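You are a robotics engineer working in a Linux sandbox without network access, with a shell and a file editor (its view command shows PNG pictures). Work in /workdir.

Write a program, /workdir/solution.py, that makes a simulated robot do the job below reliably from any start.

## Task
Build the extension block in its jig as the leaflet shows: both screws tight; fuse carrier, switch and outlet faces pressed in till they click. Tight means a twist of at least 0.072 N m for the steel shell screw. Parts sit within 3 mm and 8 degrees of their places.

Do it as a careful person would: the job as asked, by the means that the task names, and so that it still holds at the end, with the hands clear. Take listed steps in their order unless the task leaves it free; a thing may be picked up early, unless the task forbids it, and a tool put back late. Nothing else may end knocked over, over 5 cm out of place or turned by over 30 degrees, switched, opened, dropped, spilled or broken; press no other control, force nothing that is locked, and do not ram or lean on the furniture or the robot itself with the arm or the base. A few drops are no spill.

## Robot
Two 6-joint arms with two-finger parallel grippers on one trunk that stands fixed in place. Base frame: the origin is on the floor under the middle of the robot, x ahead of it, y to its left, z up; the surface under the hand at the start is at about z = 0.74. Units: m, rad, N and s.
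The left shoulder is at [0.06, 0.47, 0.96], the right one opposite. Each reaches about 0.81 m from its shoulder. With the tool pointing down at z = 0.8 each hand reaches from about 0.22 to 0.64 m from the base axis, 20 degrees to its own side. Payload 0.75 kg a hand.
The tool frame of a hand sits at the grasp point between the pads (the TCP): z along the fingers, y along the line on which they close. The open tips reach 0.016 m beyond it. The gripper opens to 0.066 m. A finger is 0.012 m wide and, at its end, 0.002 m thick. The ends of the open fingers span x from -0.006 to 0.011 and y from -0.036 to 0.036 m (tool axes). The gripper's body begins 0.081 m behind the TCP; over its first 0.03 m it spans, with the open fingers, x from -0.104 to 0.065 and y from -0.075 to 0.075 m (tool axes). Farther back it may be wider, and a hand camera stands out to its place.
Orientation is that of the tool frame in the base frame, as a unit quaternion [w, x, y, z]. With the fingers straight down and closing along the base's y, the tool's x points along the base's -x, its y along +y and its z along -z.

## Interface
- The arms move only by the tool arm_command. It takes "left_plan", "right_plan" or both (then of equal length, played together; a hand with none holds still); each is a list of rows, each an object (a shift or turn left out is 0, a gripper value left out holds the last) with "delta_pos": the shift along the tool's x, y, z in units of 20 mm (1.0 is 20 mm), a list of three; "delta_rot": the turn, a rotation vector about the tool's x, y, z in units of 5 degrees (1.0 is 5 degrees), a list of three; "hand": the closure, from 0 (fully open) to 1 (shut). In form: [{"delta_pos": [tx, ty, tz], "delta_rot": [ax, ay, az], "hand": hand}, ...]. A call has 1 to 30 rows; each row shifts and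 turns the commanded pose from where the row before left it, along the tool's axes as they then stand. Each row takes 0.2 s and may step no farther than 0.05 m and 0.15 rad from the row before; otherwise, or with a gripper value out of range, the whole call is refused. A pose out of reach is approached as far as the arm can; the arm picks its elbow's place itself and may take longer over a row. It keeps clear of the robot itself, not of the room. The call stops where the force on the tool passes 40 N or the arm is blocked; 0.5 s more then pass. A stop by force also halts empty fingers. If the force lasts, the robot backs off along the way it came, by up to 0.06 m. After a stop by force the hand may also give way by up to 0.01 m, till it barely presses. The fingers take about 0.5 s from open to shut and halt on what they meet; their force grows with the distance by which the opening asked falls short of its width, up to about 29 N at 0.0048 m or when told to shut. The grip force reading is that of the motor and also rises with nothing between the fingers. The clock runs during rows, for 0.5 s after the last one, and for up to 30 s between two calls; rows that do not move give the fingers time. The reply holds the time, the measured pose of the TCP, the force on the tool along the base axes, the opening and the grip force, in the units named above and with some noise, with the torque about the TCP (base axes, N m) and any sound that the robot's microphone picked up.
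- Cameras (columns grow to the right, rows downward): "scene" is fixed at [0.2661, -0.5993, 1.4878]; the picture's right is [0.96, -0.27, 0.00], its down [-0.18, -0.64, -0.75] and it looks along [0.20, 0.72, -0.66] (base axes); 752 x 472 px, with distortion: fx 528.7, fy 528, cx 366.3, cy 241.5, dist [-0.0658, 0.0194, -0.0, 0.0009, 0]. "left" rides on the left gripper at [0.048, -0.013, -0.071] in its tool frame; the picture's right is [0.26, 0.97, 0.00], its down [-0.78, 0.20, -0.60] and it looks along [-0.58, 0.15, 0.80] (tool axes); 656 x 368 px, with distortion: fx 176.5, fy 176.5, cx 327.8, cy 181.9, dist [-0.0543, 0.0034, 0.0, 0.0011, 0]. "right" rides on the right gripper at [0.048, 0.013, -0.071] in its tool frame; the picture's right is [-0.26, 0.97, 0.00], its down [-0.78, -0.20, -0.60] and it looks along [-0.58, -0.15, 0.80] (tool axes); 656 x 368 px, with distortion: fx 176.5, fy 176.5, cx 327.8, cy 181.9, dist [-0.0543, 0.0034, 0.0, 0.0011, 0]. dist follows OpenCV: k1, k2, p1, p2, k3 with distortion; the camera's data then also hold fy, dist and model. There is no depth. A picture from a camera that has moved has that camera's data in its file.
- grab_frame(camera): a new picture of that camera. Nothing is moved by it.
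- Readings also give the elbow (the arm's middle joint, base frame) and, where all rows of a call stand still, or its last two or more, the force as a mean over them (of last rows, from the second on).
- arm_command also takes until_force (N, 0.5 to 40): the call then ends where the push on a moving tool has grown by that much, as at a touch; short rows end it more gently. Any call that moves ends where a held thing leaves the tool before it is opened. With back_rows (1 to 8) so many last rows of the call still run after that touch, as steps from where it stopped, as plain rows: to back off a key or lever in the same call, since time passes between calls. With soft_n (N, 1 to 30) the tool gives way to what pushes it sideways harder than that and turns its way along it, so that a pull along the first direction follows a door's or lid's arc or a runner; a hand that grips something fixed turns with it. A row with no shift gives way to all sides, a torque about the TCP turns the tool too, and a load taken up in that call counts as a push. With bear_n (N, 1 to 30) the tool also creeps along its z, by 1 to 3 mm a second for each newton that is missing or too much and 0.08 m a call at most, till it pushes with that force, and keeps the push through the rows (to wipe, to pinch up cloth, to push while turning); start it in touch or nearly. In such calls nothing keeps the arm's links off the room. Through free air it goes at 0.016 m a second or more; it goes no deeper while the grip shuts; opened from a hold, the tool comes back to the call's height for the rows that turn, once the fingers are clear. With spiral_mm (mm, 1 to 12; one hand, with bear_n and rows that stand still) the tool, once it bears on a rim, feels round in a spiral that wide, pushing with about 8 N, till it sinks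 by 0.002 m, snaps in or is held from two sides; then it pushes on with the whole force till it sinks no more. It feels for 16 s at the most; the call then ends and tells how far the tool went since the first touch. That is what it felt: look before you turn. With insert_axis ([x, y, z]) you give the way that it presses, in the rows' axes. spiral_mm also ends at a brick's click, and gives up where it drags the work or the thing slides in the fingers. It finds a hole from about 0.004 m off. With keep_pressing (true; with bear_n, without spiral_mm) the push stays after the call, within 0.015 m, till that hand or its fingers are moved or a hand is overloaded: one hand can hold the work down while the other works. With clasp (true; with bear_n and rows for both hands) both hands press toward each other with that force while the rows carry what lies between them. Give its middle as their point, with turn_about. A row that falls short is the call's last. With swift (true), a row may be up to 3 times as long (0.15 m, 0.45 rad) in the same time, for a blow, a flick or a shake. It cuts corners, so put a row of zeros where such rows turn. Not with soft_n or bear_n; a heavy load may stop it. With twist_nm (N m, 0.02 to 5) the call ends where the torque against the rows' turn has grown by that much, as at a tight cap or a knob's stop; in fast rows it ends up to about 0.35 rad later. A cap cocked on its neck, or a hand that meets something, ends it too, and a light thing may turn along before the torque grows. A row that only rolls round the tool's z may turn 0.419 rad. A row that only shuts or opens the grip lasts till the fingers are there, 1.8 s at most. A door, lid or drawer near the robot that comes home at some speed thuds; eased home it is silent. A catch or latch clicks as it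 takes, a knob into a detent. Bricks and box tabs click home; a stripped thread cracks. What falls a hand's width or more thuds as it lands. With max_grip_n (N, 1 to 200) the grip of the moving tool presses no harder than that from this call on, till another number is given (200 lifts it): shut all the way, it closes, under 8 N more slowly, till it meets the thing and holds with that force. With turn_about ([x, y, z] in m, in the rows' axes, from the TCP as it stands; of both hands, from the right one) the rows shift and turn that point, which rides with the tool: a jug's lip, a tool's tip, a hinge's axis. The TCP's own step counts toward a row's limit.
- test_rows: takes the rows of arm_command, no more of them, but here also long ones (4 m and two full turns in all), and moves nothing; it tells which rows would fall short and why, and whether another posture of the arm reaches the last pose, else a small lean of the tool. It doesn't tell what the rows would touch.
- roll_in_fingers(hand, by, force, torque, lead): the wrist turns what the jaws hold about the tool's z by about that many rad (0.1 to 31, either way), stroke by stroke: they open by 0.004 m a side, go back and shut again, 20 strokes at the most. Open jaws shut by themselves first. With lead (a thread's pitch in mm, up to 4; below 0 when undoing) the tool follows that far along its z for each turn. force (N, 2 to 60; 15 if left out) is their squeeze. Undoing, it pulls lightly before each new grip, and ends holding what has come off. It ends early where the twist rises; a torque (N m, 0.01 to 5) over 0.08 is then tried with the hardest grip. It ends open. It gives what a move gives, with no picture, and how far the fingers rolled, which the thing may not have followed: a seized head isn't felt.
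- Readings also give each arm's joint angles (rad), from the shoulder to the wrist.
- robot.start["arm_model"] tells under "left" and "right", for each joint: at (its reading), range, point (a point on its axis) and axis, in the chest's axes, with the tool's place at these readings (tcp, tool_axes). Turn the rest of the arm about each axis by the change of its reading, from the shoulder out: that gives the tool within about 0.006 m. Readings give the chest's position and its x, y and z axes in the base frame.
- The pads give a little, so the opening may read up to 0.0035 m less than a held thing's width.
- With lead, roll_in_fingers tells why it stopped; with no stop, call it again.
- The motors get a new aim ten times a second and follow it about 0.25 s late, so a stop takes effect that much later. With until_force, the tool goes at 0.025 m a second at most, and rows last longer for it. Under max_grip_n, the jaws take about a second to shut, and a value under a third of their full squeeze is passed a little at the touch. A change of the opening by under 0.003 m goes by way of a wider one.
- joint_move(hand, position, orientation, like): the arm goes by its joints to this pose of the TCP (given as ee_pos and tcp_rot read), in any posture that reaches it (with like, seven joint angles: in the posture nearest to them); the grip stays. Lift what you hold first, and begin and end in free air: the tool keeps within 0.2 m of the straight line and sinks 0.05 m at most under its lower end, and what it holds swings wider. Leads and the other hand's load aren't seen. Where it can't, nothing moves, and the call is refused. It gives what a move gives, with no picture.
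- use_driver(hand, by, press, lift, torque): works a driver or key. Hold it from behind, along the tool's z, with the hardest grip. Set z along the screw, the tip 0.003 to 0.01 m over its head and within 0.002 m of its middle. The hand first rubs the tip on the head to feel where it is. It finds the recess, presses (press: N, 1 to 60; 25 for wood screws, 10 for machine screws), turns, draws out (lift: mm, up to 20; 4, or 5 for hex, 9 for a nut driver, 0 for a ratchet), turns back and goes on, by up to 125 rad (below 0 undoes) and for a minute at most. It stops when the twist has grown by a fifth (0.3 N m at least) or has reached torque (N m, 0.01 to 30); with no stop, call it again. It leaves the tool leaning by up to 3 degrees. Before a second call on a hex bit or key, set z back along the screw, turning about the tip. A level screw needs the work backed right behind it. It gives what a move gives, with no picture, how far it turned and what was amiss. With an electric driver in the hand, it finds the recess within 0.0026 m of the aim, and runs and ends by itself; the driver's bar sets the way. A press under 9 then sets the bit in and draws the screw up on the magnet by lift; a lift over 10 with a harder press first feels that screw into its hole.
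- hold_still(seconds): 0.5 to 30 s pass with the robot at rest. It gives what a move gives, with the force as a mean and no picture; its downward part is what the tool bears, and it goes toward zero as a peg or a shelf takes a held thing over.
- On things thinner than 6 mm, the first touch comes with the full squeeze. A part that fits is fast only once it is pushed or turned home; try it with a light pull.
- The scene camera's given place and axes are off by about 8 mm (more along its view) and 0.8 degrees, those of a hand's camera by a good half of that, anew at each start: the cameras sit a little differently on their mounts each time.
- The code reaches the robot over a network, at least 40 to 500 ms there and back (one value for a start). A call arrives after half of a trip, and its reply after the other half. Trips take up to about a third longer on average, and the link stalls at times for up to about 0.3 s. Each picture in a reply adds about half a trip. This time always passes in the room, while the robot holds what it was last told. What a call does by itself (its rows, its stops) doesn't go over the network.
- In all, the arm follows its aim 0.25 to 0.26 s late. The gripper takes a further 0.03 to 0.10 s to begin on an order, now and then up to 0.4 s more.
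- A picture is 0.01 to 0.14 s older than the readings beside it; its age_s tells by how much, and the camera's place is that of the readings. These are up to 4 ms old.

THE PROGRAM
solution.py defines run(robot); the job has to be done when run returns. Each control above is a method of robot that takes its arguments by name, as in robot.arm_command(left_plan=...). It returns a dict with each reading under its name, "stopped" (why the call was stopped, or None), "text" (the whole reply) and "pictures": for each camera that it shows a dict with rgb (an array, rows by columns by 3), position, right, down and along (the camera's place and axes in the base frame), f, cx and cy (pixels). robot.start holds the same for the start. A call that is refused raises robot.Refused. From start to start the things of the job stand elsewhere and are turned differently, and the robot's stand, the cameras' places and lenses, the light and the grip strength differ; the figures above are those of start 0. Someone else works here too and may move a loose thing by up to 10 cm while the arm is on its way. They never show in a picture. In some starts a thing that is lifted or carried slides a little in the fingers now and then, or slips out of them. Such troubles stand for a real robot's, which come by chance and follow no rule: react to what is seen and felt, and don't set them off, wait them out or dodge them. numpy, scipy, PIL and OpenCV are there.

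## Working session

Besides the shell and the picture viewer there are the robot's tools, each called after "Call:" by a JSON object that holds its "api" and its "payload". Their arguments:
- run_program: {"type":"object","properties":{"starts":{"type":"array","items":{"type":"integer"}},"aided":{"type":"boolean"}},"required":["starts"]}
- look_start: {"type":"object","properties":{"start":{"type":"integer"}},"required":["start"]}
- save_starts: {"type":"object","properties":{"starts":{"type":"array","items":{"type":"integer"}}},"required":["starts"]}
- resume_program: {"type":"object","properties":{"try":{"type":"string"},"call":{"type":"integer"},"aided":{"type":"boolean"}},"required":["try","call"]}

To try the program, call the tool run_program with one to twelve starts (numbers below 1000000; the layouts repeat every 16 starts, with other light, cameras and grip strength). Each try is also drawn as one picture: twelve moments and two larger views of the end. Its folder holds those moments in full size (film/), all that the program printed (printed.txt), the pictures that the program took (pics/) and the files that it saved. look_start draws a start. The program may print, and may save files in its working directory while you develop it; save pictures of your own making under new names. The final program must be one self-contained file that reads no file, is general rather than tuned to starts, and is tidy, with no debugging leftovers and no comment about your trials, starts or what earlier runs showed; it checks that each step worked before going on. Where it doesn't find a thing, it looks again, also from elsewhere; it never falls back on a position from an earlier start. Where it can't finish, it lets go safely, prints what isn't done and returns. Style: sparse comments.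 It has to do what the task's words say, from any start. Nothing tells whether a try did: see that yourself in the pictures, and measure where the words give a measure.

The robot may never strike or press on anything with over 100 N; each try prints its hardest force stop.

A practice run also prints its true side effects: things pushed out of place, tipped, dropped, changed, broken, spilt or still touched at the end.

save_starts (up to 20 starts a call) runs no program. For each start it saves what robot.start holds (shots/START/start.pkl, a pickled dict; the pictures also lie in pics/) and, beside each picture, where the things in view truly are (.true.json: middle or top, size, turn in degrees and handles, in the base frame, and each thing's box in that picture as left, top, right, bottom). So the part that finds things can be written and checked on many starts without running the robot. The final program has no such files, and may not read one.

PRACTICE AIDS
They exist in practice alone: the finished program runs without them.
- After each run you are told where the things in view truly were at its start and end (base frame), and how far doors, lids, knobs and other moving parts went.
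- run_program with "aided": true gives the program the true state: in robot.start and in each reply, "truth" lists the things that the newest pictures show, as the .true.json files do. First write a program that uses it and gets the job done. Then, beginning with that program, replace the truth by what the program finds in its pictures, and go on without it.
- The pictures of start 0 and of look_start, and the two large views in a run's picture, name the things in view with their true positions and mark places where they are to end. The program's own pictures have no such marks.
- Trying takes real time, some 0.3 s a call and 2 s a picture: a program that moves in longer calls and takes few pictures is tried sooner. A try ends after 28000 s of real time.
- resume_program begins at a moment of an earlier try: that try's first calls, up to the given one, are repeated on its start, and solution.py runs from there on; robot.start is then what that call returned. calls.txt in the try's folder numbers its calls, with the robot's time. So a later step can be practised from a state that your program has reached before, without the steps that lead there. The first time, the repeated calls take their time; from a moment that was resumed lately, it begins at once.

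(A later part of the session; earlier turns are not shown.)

```bash
cd /workdir; cat src/00_geometry.py src/15_parts.py src/30_room.py
```

```text
"""Builds the extension block: finds the parts, pulls the jig within reach, assembles, pushes the jig back."""
import contextlib
import copy
import functools
import itertools
import re
from types import SimpleNamespace as Record

import cv2
import numpy as np
from scipy.spatial import ConvexHull
from scipy.spatial.transform import Rotation

MM = 1e-3
DEG = np.pi / 180
X, Y, Z = np.eye(3)
RANDOM = np.random.default_rng(0)


# ---------------------------------------------------------------- geometry

def rot(vector):
    return cv2.Rodrigues(np.array(vector, float))[0]


def rotvec(R):
    return cv2.Rodrigues(np.ascontiguousarray(R[:3, :3]))[0].ravel()


def pose(R=None, p=(0, 0, 0)):
    T = np.eye(4)
    T[:3, 3] = p
    if R is not None:
        T[:3, :3] = R
    return T


def at(x=0, y=0, z=0, yaw=0):
    return pose(rot(Z * yaw), np.array([x, y, z]) * MM)


def inv(T):
    return pose(T[:3, :3].T, -T[:3, :3].T @ T[:3, 3])


def apply(T, points):
    return np.asarray(points) @ T[:3, :3].T + T[:3, 3]


def shifted(T, shift):
    return pose(T[:3, :3], T[:3, 3] + shift)


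def nudged(T, step, pivot=None):
    """T shifted by step[:3] and turned by step[3:] about the pivot, all in the outer frame's axes."""
    R = rot(step[3:])
    pivot = T[:3, 3] if pivot is None else pivot
    return pose(R @ T[:3, :3], pivot + R @ (T[:3, 3] - pivot) + step[:3])


def gap(A, B):
    """The step that takes A to B."""
    return np.r_[B[:3, 3] - A[:3, 3], rotvec(B[:3, :3] @ A[:3, :3].T)]


def norm(v):
    return np.sqrt(np.einsum('...k,...k', v, v))


def unit(v):
    return v / (norm(v)[..., None] + 1e-12)


def wrap(angle):
    return (angle + np.pi) % (2 * np.pi) - np.pi


def yaw_of(T):
    return np.arctan2(T[1, 0], T[0, 0])


def level(angle):
    return np.array([np.cos(angle), np.sin(angle), 0])


def downward(yaw, pitch=0, lean=0):
    """Tool axes with the camera's side toward yaw; a positive pitch lowers the camera's side."""
    return rot(Z * yaw) @ np.diag([1., -1, -1]) @ rot(X * lean) @ rot(-Y * pitch)


# ---------------------------------------------------------------- arm kinematics

SHOULDER = {'left': np.array([.06, .47, .96]), 'right': np.array([.06, -.47, .96])}
UPPER_ARM, FOREARM, HAND = np.array([.05955, 0, .3]), .3, .19975
LOWEST = np.array([-2.9, -1.7, .5, -2.9, .3, -2.95])
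HIGHEST = np.array([2.9, 1.18, 2.9, 2.9, 2.12, 2.95])


def chain(side, q):
    """Tool pose, elbow, wrist and joint axes."""
    waist = rot(Z * q[0])
    elbow = SHOULDER[side] + waist @ rot(Y * q[1]) @ UPPER_ARM
    forearm = waist @ rot(Y * (q[1] + q[2])) @ rot(Z * q[3])
    wrist = elbow + FOREARM * forearm[:, 2]
    R = forearm @ rot(Y * q[4]) @ rot(Z * q[5])
    axes = np.array([Z, waist[:, 1], waist[:, 1], forearm[:, 2], forearm[:, 1], R[:, 2]])
    return pose(R, wrist + HAND * R[:, 2]), elbow, wrist, axes


def forward(side, q):
    return chain(side, q)[0]


def jacobian(side, q, point):
    _, elbow, wrist, axes = chain(side, q)
    origins = np.array([SHOULDER[side], SHOULDER[side], elbow, wrist, wrist, wrist])
    return np.c_[np.cross(axes, point - origins), axes].T


def inverse(side, T):
    """Joint angles for a tool pose or an array of them; beyond reach the elbow comes out straight."""
    w = T[..., :3, 3] - HAND * T[..., :3, 2] - SHOULDER[side]
    length, crank = norm(UPPER_ARM), np.arctan2(UPPER_ARM[0], UPPER_ARM[2])
    bend = np.arccos(np.clip((norm(w) ** 2 - length ** 2 - FOREARM ** 2) / (2 * length * FOREARM), -1, 1))
    waist = np.arctan2(w[..., 1], w[..., 0])
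    lift = (np.arctan2(norm(w[..., :2]), w[..., 2]) - crank
            - np.arctan2(FOREARM * np.sin(bend), length + FOREARM * np.cos(bend)))
    c, s, C, S = np.cos(waist), np.sin(waist), np.cos(lift + bend + crank), np.sin(lift + bend + crank)
    M = np.stack([c * C, s * C, -S, -s, c, 0 * c, c * S, s * S, C], -1).reshape(*w.shape, 3) @ T[..., :3, :3]
    return np.stack([waist, lift, bend + crank, np.arctan2(M[..., 1, 2], M[..., 0, 2]),
                     np.arccos(np.clip(M[..., 2, 2], -1, 1)), np.arctan2(M[..., 2, 1], -M[..., 2, 0])], -1)


def allowed(q):
    return ((q > LOWEST) & (q < HIGHEST)).all(-1)


def awkwardness(side, T):
    """The cost of working at each tool pose: near the ends of the joints' ranges or with the hand aslant."""
    q = inverse(side, T)
    bend, wrist, roll, slant = q[..., 2], q[..., 4], np.abs(q[..., 5]), 1 + T[..., 2, 2]
    excess = [3 * (.85 - bend), 4 * (bend - 2.1), 4 * (.65 - wrist), 2 * (roll - 2.5)]
    possible = allowed(q) & (bend > .62) & (wrist > .4) & (roll < 2.8) & (slant < .5)
    return np.where(possible, np.maximum(excess, 0).sum(0) + 4 * slant, np.inf)


def along_x(points, z):
    return points[:, [2, 1, 0]] + [0, 0, z]


def ring(y, radius, z):
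    points = lathe((radius, z), sides=10) + [0, y, 0]
    return list(zip(points, np.roll(points, 1, 0)))


class Kind:
    """A sort of part. Its frame has the origin under its middle and the jig's axes when it is in place.

    holds: (point, closing axis, width); the first is the one to assemble with.
    bites: how far the fingertips may reach past that point.
    depth: how far the part sinks into its seat; catch: how much of that is left when it meets its snap or thread.
    aside: a place next to its seat where it stands on the rim.
    sure: the worth of a fit to the pictures that leaves no doubt.
    patches: boxes on the part that are redder than the rest by contrast; they tell its top from its bottom.
    """

    def __init__(self, name, colours, shape, seats, holds, bites, depth, sure, aside=(0, 0), catch=0, twins=2, holes=(),
                 patches=(), contrast=1):
        self.name, self.colours, self.shape, self.seats = name, colours, shape, seats
        self.sure, self.patches, self.contrast = sure, patches, contrast
        self.depth, self.catch, self.aside = depth * MM, catch * MM, np.r_[aside, 0, 0] * MM
        self.low, self.high = shape.corners.min(0), shape.corners.max(0)
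        self.middle, self.size = (self.low + self.high) / 2, norm(self.high - self.low)
        self.skin = fill(*zip(self.low, self.high), .012)
        inner = RANDOM.uniform(self.low, self.high, (600, 3))
        self.inner = inner[shape.holds(inner)][:70] - self.middle
        margin = .003 + .02 * self.size
        self.outer = fill(*zip(self.low - margin, self.high + margin), margin + .1 * self.size) - self.middle
        self.outer = np.vstack([self.outer] + [np.array(hole) * MM - self.middle for hole in holes])
        self.twins = [at(yaw=2 * np.pi * k / twins) for k in range(twins)]
        self.grips = []
        for (point, axis, width), angle, flip, bite, twin in itertools.product(
                holds, np.arange(-180, 180, 7.5) * DEG, (0, np.pi), bites, self.twins[:max(1, twins // 2)]):
            R = rot(axis * angle) @ rot(np.cross(Y, axis) * np.pi / 2) @ downward(flip)
            self.grips.append(Record(T=twin @ pose(R, (point + R @ [-PAD_X, 0, bite - 16]) * MM), width=width * MM,
                                     cost=.12 * (bites[0] - bite), seating=axis is holds[0][1] and R[2, 2] < -.6))


STRIP = Kind('contact strip', ['brass'],
             Shape([box(0, 0, 96, 2.1, 0, 12.6)] + [box(x, 0, 8, 4, 11.6, 18.6) for x in (-34, 0, 34)]),
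             [at(STRIP_X, y, FLOOR) for y in (STRIP_Y, -STRIP_Y)], [((0, 0, 14), Y, 4)], (6, 3, 0),
             depth=6.6, sure=1)
SWITCH = Kind('switch', ['black', 'slate', 'red'],
              Shape([box(0, 0, 19.6, 25.6, .2, 27.6), box(0, 0, 14.8, 20.3, 27.6, 31.5)]),
              [at(SWITCH_X, 0, FLOOR)], [((0, 0, 19), Y, 26), ((0, 0, 19), X, 20), ((0, 0, 16), Z, 31)], (8, 5, 2, -1),
              depth=7, sure=1.18, aside=(1.6, 2), catch=4.4, patches=[box(0, 0, 16, 22, 28, 33)], contrast=.35)
FUSE = Kind('fuse carrier', ['blue'], Shape([box(0, 0, 11.7, 27.6, .2, 29.8)], marks=outline(0, 0, 2.4, 16.5, 29.8)),
            [at(FUSE_X, 0, FLOOR)], [((0, 0, 20), Y, 28), ((0, 0, 20), X, 12), ((0, 0, 15), Z, 30)], (9, 5, 2, -1),
            depth=7, sure=1.15, aside=(1.6, 2), catch=4.4,
            patches=[box(0, 0, 14, 19, 12, 14.4), box(0, 0, 3, 17, 29, 31)], contrast=.25)
SLEEVE = Kind('cord sleeve', ['grey', 'slate'],
              Shape([box(0, 0, 13.8, 17.5, .2, 19.6), along_x(lathe((6.7, 7), (4.1, 24.1)), 11.7)]),
              [at(SLEEVE_X, 0, FLOOR)], [((0, 0, 13), Y, 18), ((8.5, 0, 11.7), X, 31)], (6, 3, 0, -2),
              depth=4.4, sure=.97, aside=(-2.6, 0), twins=1)
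UPPER = Kind('upper shell', ['white'], Shape([slab(220, 56, 6, 0, 13.8)], UPPER_CUTS, step=2),
             [at(0, 0, RIM)], [((x, 0, 8), Y, 56) for x in (3, -22, 28)], (5, 2),
             depth=5, sure=1.02, twins=1,
             holes=[(x + a, b, 12) for x in FACE_X + (SWITCH_X,) for a in (-5, 0, 5) for b in (-8, -3, 3, 8)])
SCREW = Kind('screw', ['steel'], Shape([lathe((4.5, 16.2), (4.5, 19.4)), lathe((2.1, 0), (2.1, 16.2))], step=1),
             [at(x, 0, LID - 16) for x in SCREW_X], [((0, 0, 18), Y, 9)], (4, 2),
             depth=16, sure=.9, aside=(0, 3.5), catch=5, twins=12)
FACE = Kind('outlet face', ['pink'], Shape([slab(31, 38.8, 3, 6.8, 11.8), box(0, 0, 25, 33, 0, 6.8)],
                                           marks=ring(9.5, 2.4, 11.8) + ring(-9.5, 2.4, 11.8)),
            [at(x, 0, LID - 7) for x in FACE_X], [((0, 0, 9.5), Y, 39), ((0, 0, 9.5), X, 31)], (3, 1),
            depth=7, sure=1.1, aside=(1.2, 2), catch=4)
KINDS = STRIP, SWITCH, FUSE, SLEEVE, UPPER, SCREW, FACE


class Part:
    """T is its pose; grip is the pose of the tool that holds it, in the part's frame; misses are where grips failed."""

    def __init__(self, kind, T):
        self.kind, self.seat, self.grip, self.misses = kind, None, None, []
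        self.place(T)

    def place(self, T):
        self.T = T
        if self.kind is SCREW and abs(T[2, 2]) < .9:
            self.T = T @ at(yaw=np.arctan2(T[2, 1], T[2, 0]))

    @property
    def centre(self):
        return apply(self.T, self.kind.middle)

    def block(self):
        return around(self.T, self.kind.shape.corners / MM, 'part')

    def solids(self):
        return [apply(self.T, solid * MM) for solid in self.kind.shape.solids]


# ---------------------------------------------------------------- what the arms must keep clear of

def finger_points():
    points = []
    for back in (0, 3, 7, 12, 18, 26, 36, 48, 62, 78):
        slope = min(back, 72)
        points += list(fill((-1.3 - .36 * slope, 8.3 + .26 * slope), (.1 * slope, min(2.4 + .44 * slope, 26)),
                            (16 - back, 16 - back), 5 + back / 4))
    return np.array(points)


FINGER_POINTS = finger_points()
HAND_POINTS = np.vstack([fill((-26, 26), (-62, 62), (-100, -84), 18), fill((30, 60), (-22, 22), (-100, -76), 16),
                         fill((-104, -62), (-19, 19), (-125, -96), 14), fill((-60, 28), (-26, 26), (-150, -105), 24)])


@functools.lru_cache(200)
def hand_points(width):
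    return np.vstack([on_finger(FINGER_POINTS, sign, width) for sign in (-1, 1)] + [HAND_POINTS]) * MM


def block(frame, x, y, z, radius=0, name=''):
    """A box given by its ranges in the frame (mm), grown by the radius."""
    low, high = np.array([x, y, z], float).T
    return Record(T=frame @ pose(p=(low + high) / 2 * MM), half=(high - low) / 2 * MM, radius=radius * MM, name=name)


def around(frame, points, name=''):
    return block(frame, *zip(points.min(0), points.max(0)), name=name)


def driver(frame, x, y):
    return [block(frame, (x, x), (y, y), (122, 196), 17, 'driver'), block(frame, (x, x), (y, y), (58, 120), 4, 'driver'),
            around(frame, box(x, y, 30, 30, 0, 58), 'driver')]


STAND = block(np.eye(4), (-300, 175), (-700, 700), (0, 860), name='stand')
TALL = ('bench', 'leaflet', 'driver', 'stand')


class Obstacles:
    def __init__(self, blocks):
        self.blocks, self.nearby = blocks, {}
        self.R = np.hstack([b.T[:3, :3] for b in blocks]).astype(np.float32)
        self.origin = np.hstack([b.T[:3, 3] @ b.T[:3, :3] for b in blocks]).astype(np.float32)
        self.half = np.hstack([b.half for b in blocks]).astype(np.float32)
        self.radius = np.array([b.radius for b in blocks], np.float32)

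    def near(self, point, reach):
        key = tuple((point / .04).round())
        if key not in self.nearby:
            close = self.distances(np.array([key]) * .04)[0] < reach
            self.nearby[key] = Obstacles([b for b, keep in zip(self.blocks, close) if keep or b.name in TALL])
        return self.nearby[key]

    def distances(self, points):
        """From each point to each block; below zero inside."""
        d = (np.abs(points.astype(np.float32) @ self.R - self.origin) - self.half).reshape(len(points), -1, 3)
        outside = np.maximum(d, 0)
        inside = np.minimum(np.maximum(np.maximum(d[..., 0], d[..., 1]), d[..., 2]), 0)
        return np.sqrt(np.einsum('nbk,nbk->nb', outside, outside)) + inside - self.radius

    def arm_clearance(self, side, q, points):
        T, elbow, wrist, _ = chain(side, q)
        links = np.vstack([np.linspace(elbow, wrist, 13), np.linspace(wrist, wrist + .06 * T[:3, 2], 4)])
        return min(self.distances(apply(T, points)).min(), self.distances(links).min() - .033)

    def hide(self, eye, points):
        """Whether a block stands between the eye and each point."""
        steps = np.linspace(.12, .9, 14)[:, None, None]
        between = (points + (eye - points) * steps).reshape(-1, 3)
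        return (self.distances(between).min(1) < 0).reshape(len(steps), -1).any(0)
```

```bash
cd /workdir; cat src/40_arm.py src/60_handling.py
```

```text
# ---------------------------------------------------------------- one arm

class Trouble(Exception):
    """A step did not work out; the caller retries."""


class Lost(Trouble):
    """The part is not where it was thought to be."""


OPEN, PAD_GIVE = .066, .0012
STIFFNESS = np.array([65, 200, 200, 40, 200, 13])
PARKED = {side: pose(downward(np.pi), [.27, sign * .47, 1.09]) for side, sign in (('left', 1), ('right', -1))}


def quaternion_pose(position, q):
    w, v = q[0], np.array(q[1:], float)
    return pose(rot(unit(v) * 2 * np.arctan2(norm(v), w)), position)


def camera_pose(picture):
    u, _, vt = np.linalg.svd(np.array([picture['right'], picture['down'], picture['along']]).T)
    return pose(u @ vt, picture['position'])


def between(A, B, step, turn=.08):
    """Poses on the straight way from A to B, without A."""
    way = gap(A, B)
    n = int(max(1, np.ceil(norm(way[:3]) / step), np.ceil(norm(way[3:]) / turn)))
    return [nudged(A, way * k / n) for k in range(1, n + 1)]


class Arm:
    """Poses are true ones: the readings plus the joint offsets that the calibration finds."""

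    def __init__(self, robot, side):
        self.robot, self.side, self.clicked = robot, side, False
        self.offset = self.usual_offset = np.zeros(6)
        self.read(robot.start)
        self.aim, self.goal = self.read_pose, self.q
        self.heading = self.slack = self.lag = np.zeros(6)
        self.opening, self.part = OPEN, None
        self.picture = robot.start['pictures'][side]
        self.given_mount = inv(self.read_pose) @ camera_pose(self.picture)
        self.mount = self.seen_mount = self.given_mount
        self.masks, self.mat_colour = {}, None

    def read(self, reply):
        self.reply = reply
        self.read_pose = quaternion_pose(reply[self.side + '_ee_pos'], reply[self.side + '_tcp_rot'])
        self.width = reply[self.side + '_gripper_width']
        self.listen(reply)

    def listen(self, reply):
        for sound in re.findall(r'snap|pop', ' '.join(re.findall(r'heard: .*', reply.get('text', '')))):
            self.clicked = sound == 'snap'

    @property
    def q(self):
        return inverse(self.side, self.read_pose) + self.offset

    @property
    def T(self):
        return forward(self.side, self.q)

    def correct(self, offset):
        self.goal, self.offset = self.goal - self.offset + offset, offset

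    def holds(self, width, tolerance=.0025):
        return abs(self.width + PAD_GIVE - width) < tolerance

    def points(self):
        load = [apply(inv(self.part.grip), self.part.kind.skin)] if self.part else []
        return np.vstack([hand_points(self.opening), *load])

    def friction(self, q):
        """How far each joint's command has to lead it."""
        reach = np.hypot(*(chain(self.side, q)[2] - SHOULDER[self.side])[:2])
        band = .003 + .02 * reach
        return np.array([0, .005 - band, -.0065, 0, 0, 0]) + self.heading * [.0046, band, .0065, .0035, .003, .006]

    def send(self, aims, hand=None, **options):
        """Plays commanded poses; returns why the arm stopped early, if it did."""
        steps = []
        for T in aims:
            steps += between(steps[-1] if steps else self.aim, T, .047, .145)
        for first in range(0, len(steps), 30):
            rows = []
            for T in steps[first:first + 30]:
                move, self.aim = inv(self.aim) @ T, T
                rows.append({'delta_pos': (move[:3, 3] / .02).tolist(), 'delta_rot': (rotvec(move) / (5 * DEG)).tolist()})
                if hand is not None:
                    rows[-1]['hand'] = float(hand)
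            self.read(self.robot.arm_command(**{self.side + '_plan': rows}, **options))
            if self.reply['stopped']:
                self.aim, self.goal = self.read_pose, self.q
                return self.reply['stopped']
            if 'out of reach' in self.reply['text']:
                self.aim, self.goal = self.command(self.q), self.q
                return 'out of reach'

    def command(self, q, push=(0, 0, 0)):
        """The pose to ask for: each joint is led by its friction and by the force to be exerted."""
        lead = jacobian(self.side, q, forward(self.side, q)[:3, 3])[:3].T @ push / STIFFNESS
        return forward(self.side, q - self.offset + self.friction(q) + self.lag + lead)

    def play(self, path, opening=None, force=(0, 0, 0), **options):
        aims = []
        for q in path:
            self.slack = np.clip(self.slack + (q - self.goal) / 5e-4, -1, 1)
            self.heading, self.goal = np.where(np.abs(self.slack) == 1, self.slack, self.heading), q
            aims.append(self.command(q, force))
        if opening is not None:
            self.opening = opening
        return self.send(aims, None if opening is None else 1 - opening / OPEN, **options)

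    def move(self, *poses, step=.012, fine=False, **options):
        return self.play(self.line(*poses, step=step, fine=fine), **options)

    def stay(self, rows, **options):
        return self.play([self.goal] * rows, **options)

    def settle(self):
        """Goes on from where the arm is; the waist rests in the middle of its friction."""
        self.goal = self.q
        self.heading, self.slack = self.heading * [0, 1, 1, 1, 1, 1], self.slack * [0, 1, 1, 1, 1, 1]

    def relax(self):
        """Goes on from where the arm is, with all joints in the middle of their friction, where none creeps."""
        self.goal = self.q
        self.heading = self.slack = np.zeros(6)

    def reset(self):
        """The commanded pose drifts and cannot be read; after a move by the joints it is the measured one."""
        self.relax()
        self.lag = np.zeros(6)
        T = self.read_pose
        with contextlib.suppress(self.robot.Refused):
            self.read(self.robot.joint_move(hand=self.side, position=T[:3, 3].tolist(),
                                            orientation=np.roll(Rotation.from_matrix(T[:3, :3]).as_quat(), 1).tolist(),
                                            like=list(self.reply[self.side + '_joint angles'])))
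            self.aim, self.goal = self.read_pose, self.q

    def trim(self):
        """Learns from how far the free arm has missed its goal."""
        self.lag = np.clip(self.lag + (self.goal - self.q) * [0, .8, .6, .6, .6, .6], -.02, .02)
        self.settle()

    def feel_down(self, most):
        """Sinks in small steps until the hand no longer follows; tells whether it met something."""
        heights = [self.T[2, 3]]
        for _ in range(round(most / .002) + 2):
            self.move(shifted(forward(self.side, self.goal), -.002 * Z), fine=True)
            heights.append(self.T[2, 3])
            if len(heights) > 2 and heights[-3] - heights[-1] < .0011:
                note('   felt', (np.diff(heights) * 1e3).round(1))  #D
                return True

    def without_waist(self, T):
        """T swung about the fingertips into the arm's present plane, since the waist only moves in jerks."""
        tips, wrist, waist = apply(T, .022 * Z), apply(T, -HAND * Z), self.goal[0]
        for _ in range(2):
            swing = level(waist + np.pi / 2) @ (wrist - SHOULDER[self.side]) / (wrist - tips)[2]
            T = nudged(T, np.r_[0, 0, 0, level(waist) * swing], tips)
            wrist = apply(T, -HAND * Z)
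        return T

    def line(self, *poses, step=.012, fine=False, start=None):
        ends = [forward(self.side, self.goal) if start is None else start]
        ends += [self.without_waist(T) if fine else T for T in poses]
        return [inverse(self.side, T) for a, b in zip(ends, ends[1:]) for T in between(a, b, step)]

    def sweep(self, q0, q1, step=.012):
        """The straight way in joint space, without its start."""
        probes = [forward(self.side, q) for q in np.linspace(q0, q1, 5)]
        steps = np.array([gap(a, b) for a, b in zip(probes, probes[1:])])
        n = int(np.ceil(4 * max(norm(steps[:, :3]).max(), norm(steps[:, 3:]).max() * .15, 1e-6) / step))
        return np.linspace(q0, q1, n + 1)[1:]

    def raised(self, q, height):
        T = forward(self.side, q)
        T[2, 3] = max(T[2, 3], height)
        inward = unit((SHOULDER[self.side] - T[:3, 3]) * [1, 1, 0])
        for pull in np.arange(0, .2, .01):
            if inverse(self.side, shifted(T, inward * pull))[2] > .6:
                break
        return np.clip(inverse(self.side, shifted(T, inward * pull)), LOWEST, HIGHEST)

    def route(self, goal, obstacles, margin):
        """Joint positions between which the straight ways to the goal are free, or None."""
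        points, start = self.points(), self.goal
        ends = [(obstacles.arm_clearance(self.side, q, points), forward(self.side, q)[:3, 3]) for q in (start, goal)]

        def free(q):
            tip = forward(self.side, q)[:3, 3]
            need = min(margin, *(clearance - .002 + .1 * norm(tip - end) for clearance, end in ends))
            return obstacles.arm_clearance(self.side, q, points) > need

        def clear(*way):
            return all(free(q) for a, b in zip(way, way[1:]) for path in [self.sweep(a, b)]
                       for k in (2, 0, 1, 3) for q in path[k::4])

        low = max(end[2] for _, end in ends)
        for via in [[]] + [[self.raised(start, z), self.raised(goal, z)] for z in (low + .025, .88, .94, 1.02) if z > low]:
            if clear(start, *via, goal):
                return [start, *via, goal]
        trees = [[start]], [[goal]]
        for k in range(500):
            own, other = trees[k % 2], trees[1 - k % 2]
            way = own[RANDOM.integers(len(own))]
            step = (RANDOM.normal(size=6) + [0, 0, 1, 0, 0, 0]) * [.04, .04, .04, .2, .2, .4] * RANDOM.uniform(.2, 1.3)
            q = inverse(self.side, nudged(forward(self.side, way[-1]), step))
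            if allowed(q) and norm(q - way[-1]) < 1.5 and clear(way[-1], q):
                own.append(way + [q])
                rest = min(other, key=lambda end: norm(end[-1] - q) - 5 * forward(self.side, end[-1])[2, 3])
                if clear(q, rest[-1]):
                    way = (own[-1] + rest[::-1])[::1 - 2 * (k % 2)]
                    for i in range(len(way) - 2, 0, -1):
                        if clear(way[i - 1], way[i + 1]):
                            del way[i]
                    return way

    def paced(self, way, obstacles):
        """One joint position for each row; slow where there is little room."""
        points, rows = self.points(), []
        for a, b in zip(way, way[1:]):
            path = np.vstack([a, self.sweep(a, b)])
            poses = [forward(self.side, q) for q in path]
            steps = np.array([gap(P, Q) for P, Q in zip(poses, poses[1:])])
            speed = np.clip([.7 * obstacles.arm_clearance(self.side, q, points) for q in path[1:]], .012, .036)
            time = np.r_[0, np.cumsum(np.maximum(norm(steps[:, :3]), norm(steps[:, 3:]) * .27) / speed + 1e-6)]
            ticks = np.linspace(0, time[-1], int(time[-1]) + 2)[1:]
            rows += [a + (b - a) * share for share in np.interp(ticks, time, np.linspace(0, 1, len(time)))] + [b]
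        return rows

    def look(self):
        reply = self.robot.grab_frame(camera=self.side)
        self.picture = reply['pictures'][self.side]
        self.listen(reply)
        return self.view()

    def view(self):
        view = View(self.picture, np.eye(4))
        view.arm, view.width = self, self.width
        view.read_q = inverse(self.side, camera_pose(self.picture) @ inv(self.given_mount))
        self.locate(view)
        key = round(self.width / MM)
        if key not in self.masks:
            self.masks[key] = hand_mask(view, self.seen_mount, key * MM)
        view.range = self.masks[key]
        return view

    def locate(self, view):
        view.tool = forward(self.side, view.read_q + self.offset)
        view.T = view.tool @ self.mount

    def find_camera(self, pictures):
        self.seen_mount, score = find_mount([View(p, self.given_mount) for p in pictures], self.width)
        self.mount, self.masks = self.seen_mount, {}
        return score


# ---------------------------------------------------------------- picking up and setting down

SHELL_BLOCKS = (walls(0, 214, 50, 3, 0, RIM) + [box(0, 0, 214, 50, 0, 7)] + [box(x, 0, 10, 10, 0, 27) for x in SCREW_X]
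                + [box(a * 94, b * 23.3, 8, 2.4, 0, 20) for a in (-1, 1) for b in (-1, 1)])
WORKING_X = .415
HANDLES = {'right': [((187, -33), 28)], 'left': [((-245, 0), 16), ((-245, 40), 16), ((-165, 0), 16)]}


class Handling(Finder):
    def obstacles(self, without=None, sunk=0):
        if not self.parts:
            return super().obstacles()
        return Obstacles(self.furniture(sunk) + [around(self.jig, solid, 'shell') for solid in SHELL_BLOCKS]
                         + [part.block() for part in self.parts if part is not without and part.grip is None])

    def working_pose(self):
        return self.home @ at(y=min(WORKING_X - self.home[0, 3], 0) / MM)

    def handle_zone(self, side):
        point, width = HANDLES[side][0]
        return around(self.jig, box(*point, 20, width + 36, 0, 30))

    def lid_zone(self):
        return around(self.jig, box(*FREE_MIDDLE, 232, 64, 0, 30))

    def rides(self, part):
        local = inv(self.jig) @ part.T
        return (apply(local, part.kind.shape.corners)[:, 2].min() > -.003
                and inside_board(apply(local, part.kind.middle)) > (.025 if part.kind is UPPER else 0))

    def crowding(self, arm, T, width, obstacles, gaps=(.012, .007)):
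        """The cost of having the fingers around a thing at this tool pose, and the opening for it."""
        near, best = obstacles.near(T[:3, 3], .17), (np.inf, OPEN)
        shut = near.arm_clearance(arm.side, inverse(arm.side, T), hand_points(width))
        for k, opening in enumerate(np.minimum(width + np.array(gaps), OPEN)):
            if shut > .001 and best[0] > .4 * k:
                clearances = near.distances(apply(T, hand_points(opening))).min(1)
                above = near.distances(apply(shifted(T, .015 * Z), hand_points(opening))).min()
                room, body = min(shut, clearances.min(), above), clearances[-len(HAND_POINTS):].min()
                cost = .4 * k + (max(.005 - room, 0) / .0025) ** 2 + (max(.015 - body, 0) / .008) ** 2
                best = min(best, (cost if room > .001 else np.inf, opening))
        return best

    def plan(self, part, goals, seating=False, arms=None):
        """The best arm and grip to take the part to one of the goals, each a cost and a pose in the jig's frame."""
        kind, best = part.kind, Record(cost=np.inf, part=part)
        if not goals:
            return best
        here, there = self.obstacles(part, 3), self.obstacles(part, 0 if seating else 3)
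        extra, places = np.array([cost for cost, _ in goals]), self.jig @ np.array([T for _, T in goals])
        places[:, 2, 3] += (kind.catch + .003) * (seating and kind in (SCREW, FACE))
        if part.grip is None:
            grips = [grip for grip in kind.grips if grip.seating or not seating]
            tools = part.T @ np.array([grip.T for grip in grips])
            options = [(cost + grip.cost, arm, grip) for arm in self.arms.values()
                       for cost, grip in zip(awkwardness(arm.side, tools), grips) if cost < np.inf]
        else:
            options = [(0, arm, Record(T=part.grip, width=arm.opening)) for arm in self.arms.values() if arm.part is part]
        checks = 0
        for cost, arm, grip in sorted(options, key=lambda option: option[0]):
            if cost + extra.min() > best.cost - .05 or checks > 2500:
                break
            puts = extra + awkwardness(arm.side, places @ grip.T) * (1 + seating)
            if cost + puts.min() >= best.cost - .05:
                continue
            crowded, opening = self.crowding(arm, part.T @ grip.T, grip.width, here) if part.grip is None else (0, OPEN)
            for k in np.argsort(puts)[:12]:
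                checks += 1
                total = cost + crowded + puts[k]
                if total >= best.cost - .05:
                    break
                total += self.crowding(arm, places[k] @ grip.T, grip.width, there, (.007,))[0] * (1 + seating)
                if total < best.cost:
                    best = Record(cost=total, part=part, arm=arm, G=grip.T, width=grip.width, opening=opening,
                                  pick_cost=cost + crowded, goal=goals[k][1])
        return best

    def plan_seating(self, part, seat):
        return self.plan(part, [(0, seat @ twin) for twin in part.kind.twins], True)

    def plan_rest(self, part, seats):
        """To a free place that is handy for one of the seats; if it can, the part ends upright or a quarter turn nearer."""
        kind, cell, low = part.kind, .005, np.array([-.48, -.3, 0])
        grid = low + cell * np.moveaxis(np.indices((192, 80, 1)), 0, -1)[:, :, 0]
        inside = inside_board(grid)
        grid[..., 2] = -BOARD_THICKNESS * MM * (inside < 0)
        things = Obstacles([b for b in self.obstacles(part).blocks if b.name not in ('bench', 'board')]
                           + [self.handle_zone(side) for side in HANDLES]
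                           + [self.lid_zone() for other in self.others(part) if other.kind is UPPER and not self.rides(other)])
        room = np.array([things.distances(apply(self.jig, row + .005 * Z)).min(1) for row in grid])
        bench = np.minimum(np.abs(grid[..., 0]) - BOARD[2] / 2 * MM - .008,
                           apply(inv(self.home) @ self.jig, grid)[..., 1] - BENCH_FRONT)
        bench = np.minimum(bench, .3 - np.abs(grid[..., 0]))
        room = np.minimum(room, np.where(inside > 0, inside + .012 * (kind is UPPER), bench))
        spots, work = grid[::3, ::3].reshape(-1, 3), self.working_pose()
        later = np.where(spots[:, 2:] < 0, apply(self.jig, spots), apply(work, spots))
        handy = [norm((later - shoulder)[:, :2]) for shoulder in SHOULDER.values()
                 if min(norm(((work @ seat)[:3, 3] - shoulder)[:2]) for seat in seats) < .61]
        fixed = 25 * np.clip(np.min(handy, 0) - .55, 0, .2) + 1. * (spots[:, 2] < 0) + 1.5 * norm(spots - [0, -.11, 0])
        tips = [np.eye(3)] if part.T[2, 2] > -.5 else [R for R in flat_poses(kind) if abs(R[2, 2]) < .5]
        goals, wanted = [], .03 if kind is SCREW else .022
        tips = [(0, R) for R in tips] + [(4, part.T[:3, :3])] * int(part.T[2, 2] < .5 and part.grip is None)
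        for (extra, tip), yaw in itertools.product(tips, np.arange(0, 360, 30) * DEG):
            R = rot(Z * yaw) @ tip
            skin = (kind.skin - kind.middle) @ R.T
            index = np.clip((spots[:, None, :2] + skin[:, :2] - low[:2]) / cell + .5, 0, np.array(room.shape) - 1).astype(int)
            free = room[index[..., 0], index[..., 1]].min(1)
            costs = extra + fixed + (np.maximum(wanted - free, 0) / .012) ** 2 + .2 * abs(np.sin(yaw)) + 99 * (free < .006)
            foot = -(kind.shape.corners - kind.middle) @ R[2]
            goals += [(costs[k], pose(R, spots[k] + Z * foot.max() - R @ kind.middle)) for k in np.argsort(costs)[:120:2]
                      if costs[k] < 99]
        return self.plan(part, goals)

    def lower(self, arm, T, **options):
        """Comes down on a tool pose from above, correcting on the way."""
        arm.move(shifted(T, .014 * Z), step=.009, **options)
        arm.trim()
        arm.move(shifted(T, .006 * Z), step=.003, fine=True)
        arm.trim()
        return arm.move(T, step=.002, fine=True)

    def rise(self, arm, height):
        arm.settle()
        T = arm.T
        path = arm.line(shifted(T, .012 * Z), step=.004, fine=True)
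        return arm.play(path + list(arm.sweep(path[-1], arm.raised(path[-1], T[2, 3] + height))))

    def refit(self, part, view):
        kind, T = part.kind, part.T
        views = self.screened(kind, [view], self.others(part), part.centre)
        flat, shifts = np.abs(T[2, :3]).max() > .995, lattice((11, 11, 0), 1)
        fits = []
        for turn in (0, -10, 10)[:1 if kind is UPPER or kind is SCREW and flat else 3]:
            start = nudged(T, np.r_[0, 0, 0, 0, 0, turn * DEG], part.centre)
            match = edge_match(kind.shape, start, views, shifts, 1.2) - (norm(shifts) / .04) ** 2
            for shift in [shifts[match.argmax()]] + [0 * Z] * (turn == 0):
                fits.append(self.weigh(kind, shifted(start, shift), flat, views, (2, 2, .4, .3, .3, 5) if flat else (2, 2, 1, 3, 3, 4)))
        found = best_of(fits)
        note('  refit', kind.name, found.worth, found.score, found.colour, (gap(T, found.T) * 1e3).round(1), DEV.robot.err(kind, found.T))  #D
        picture(view, [(kind.shape, found.T)], 'refit')  #D
        if found.worth < kind.sure - .3:
            raise Lost(f'the {kind.name} is not where it was')
        part.place(found.T)

    def see_held(self, arm, view, floor=None):
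        """Corrects the grip, since a part can slide and swing between the pads; floor is its height, if known."""
        part, axes, fits = arm.part, view.tool[:3, :3], []
        kind, T = part.kind, view.tool @ inv(part.grip)
        shape, pad = Hidden(kind.shape, [(self.shell(), self.jig)]), apply(view.tool, np.array([PAD_X, 0, 11]) * MM)
        steps = lattice((5, 0, 0), .5) if floor else lattice((4, 0, 4), 1) - [0, 0, .002]
        shifts = steps[:, :1] * unit(np.cross(axes[:, 1], Z)) + steps * Z
        for swing in np.arange(-6, 7) * min(3 * DEG, .004 / kind.size):
            U = nudged(T, np.r_[0, 0, 0, axes[:, 1] * swing], pad)
            U = shifted(U, Z * (floor - apply(U, kind.shape.corners)[:, 2].min())) if floor else U
            costs = (norm(steps) / .02) ** 2 + (swing / .27) ** 2
            k = np.argmax(edge_match(shape, U, [view], shifts, .8) - costs)
            found = fit([shape], shifted(U, shifts[k]), [view], (.6, .3, .2 if floor else .6, .3, .8, .4), (2, 1.5), axes,
                        kind.middle)
            fits.append((found.score + agreement(kind, found.T, [view])[0] * (kind is not SCREW) - costs[k], found.T))
        worth, found = max(fits, key=lambda entry: entry[0])
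        note('  held', kind.name, worth, (gap(inv(view.tool) @ T, inv(view.tool) @ found) * [1e3, 1e3, 1e3, 57, 57, 57]).round(1), DEV.robot.err(kind, found))  #D
        picture(view, [(kind.shape, found)], 'held')  #D
        part.T, part.grip = found, inv(found) @ view.tool

    def check_hold(self, arm):
        if not arm.holds(arm.opening):
            raise Lost(f'the {arm.part.kind.name} is not held as it should be')

    def pick(self, plan):
        if plan.cost == np.inf:
            raise Trouble(f'no way to grip the {plan.part.kind.name}')
        part, arm = plan.part, plan.arm
        note('pick', part.kind.name, arm.side, 'cost', plan.cost, plan.pick_cost, 'tilt', np.arccos(-(part.T @ plan.G)[2, 2]) / DEG, 'q', inverse(arm.side, part.T @ plan.G))  #D
        for _ in range(3):
            T, planned = part.T @ plan.G, part.centre
            self.go(arm, arm.raised(inverse(arm.side, T @ at(z=-28)), T[2, 3] + .035), max(plan.opening, .04), .015)
            arm.reset()
            arm.stay(1)
            self.refit(part, self.look(arm))
            if norm(part.centre - planned) < .005:
                break
        T = part.T @ plan.G
        cost, opening = self.crowding(arm, T, plan.width, self.obstacles(part, 3))
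        if cost + awkwardness(arm.side, T) > plan.pick_cost + 1:
            raise Trouble(f'the planned grip does not suit the {part.kind.name}')
        self.lower(arm, T, opening=opening)
        if norm(gap(T, arm.T)[:3]) > .0012:
            arm.trim()
            arm.move(T, step=.001, fine=True)
        note('  at', (gap(T, arm.T) * 1e3).round(1))  #D
        arm.settle()
        arm.stay(5, opening=0)
        slip = gap(np.eye(4), inv(T) @ arm.T) * [1, 0, 1, 0, 1, 0]
        part.grip, arm.part, arm.opening = plan.G @ nudged(np.eye(4), slip), part, plan.width
        note('  width', arm.width * 1e3, (gap(T, arm.T) * 1e3).round(1))  #D
        if not arm.holds(plan.width):
            part.misses.append(part.centre)
        self.check_hold(arm)
        self.rise(arm, .03)
        self.check_hold(arm)

    def let_go(self, arm, by=.009):
        part, arm.part = arm.part, None
        part.T, part.grip = arm.T @ inv(part.grip), None
        arm.relax()
        arm.stay(1)
        arm.stay(4, opening=min(max(arm.opening, arm.width) + by, OPEN))

    def carry(self, arm, goal, height):
        """Takes the held part to a height over a pose in the jig's frame."""
        part = arm.part
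        T = shifted(self.jig @ goal @ part.grip, Z * height)
        self.go(arm, arm.raised(inverse(arm.side, T), T[2, 3] + .018), margin=.012)
        arm.reset()
        arm.move(T, step=.005)
        self.check_hold(arm)
        view = self.look(arm, True)
        if part.kind.size > .09:
            self.see_held(arm, view)

    def set_down(self, plan):
        part, arm = plan.part, plan.arm
        self.carry(arm, plan.goal, .02)
        T = self.jig @ plan.goal
        self.lower(arm, shifted(T @ part.grip, .003 * Z))
        arm.feel_down(.008)
        note('set down', part.kind.name, plan.goal[:3, 3] * 1e3, (gap(T @ part.grip, arm.T) * 1e3).round(1), DEV.robot.true(part.kind, T)['tilt'])  #D
        self.let_go(arm, .012)
        part.place(shifted(T, gap(T, part.T)[:3] * [1, 1, 0]))
        self.rise(arm, .04)
        note('  ', DEV.robot.err(part.kind, part.T))  #D

    def free_hands(self):
        """Sets down what a hand holds and takes the hands up; tells whether a part's place is unknown after that."""
        unknown = False
        for arm in self.arms.values():
            if arm.part and arm.holds(arm.opening):
                self.rise(arm, .03)
                plan = self.plan_rest(arm.part, arm.part.kind.seats)
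                if plan.cost < np.inf:
                    with contextlib.suppress(Trouble):
                        self.set_down(plan)
            if arm.part:
                unknown = True
                if arm.width > .002:
                    arm.feel_down(arm.T[2, 3] - self.jig[2, 3] + .01)
                self.let_go(arm, .012)
            if arm.T[2, 3] < self.jig[2, 3] + .06:
                self.rise(arm, .04)
        return unknown

    def recover(self, part, trouble):
        note('TROUBLE', trouble)  #D
        if (self.free_hands() or isinstance(trouble, Lost)) and part:
            with contextlib.suppress(Trouble):
                self.find(part)

    def shift(self, part, seats):
        plan = self.plan_rest(part, seats)
        self.pick(plan)
        self.set_down(plan)
```

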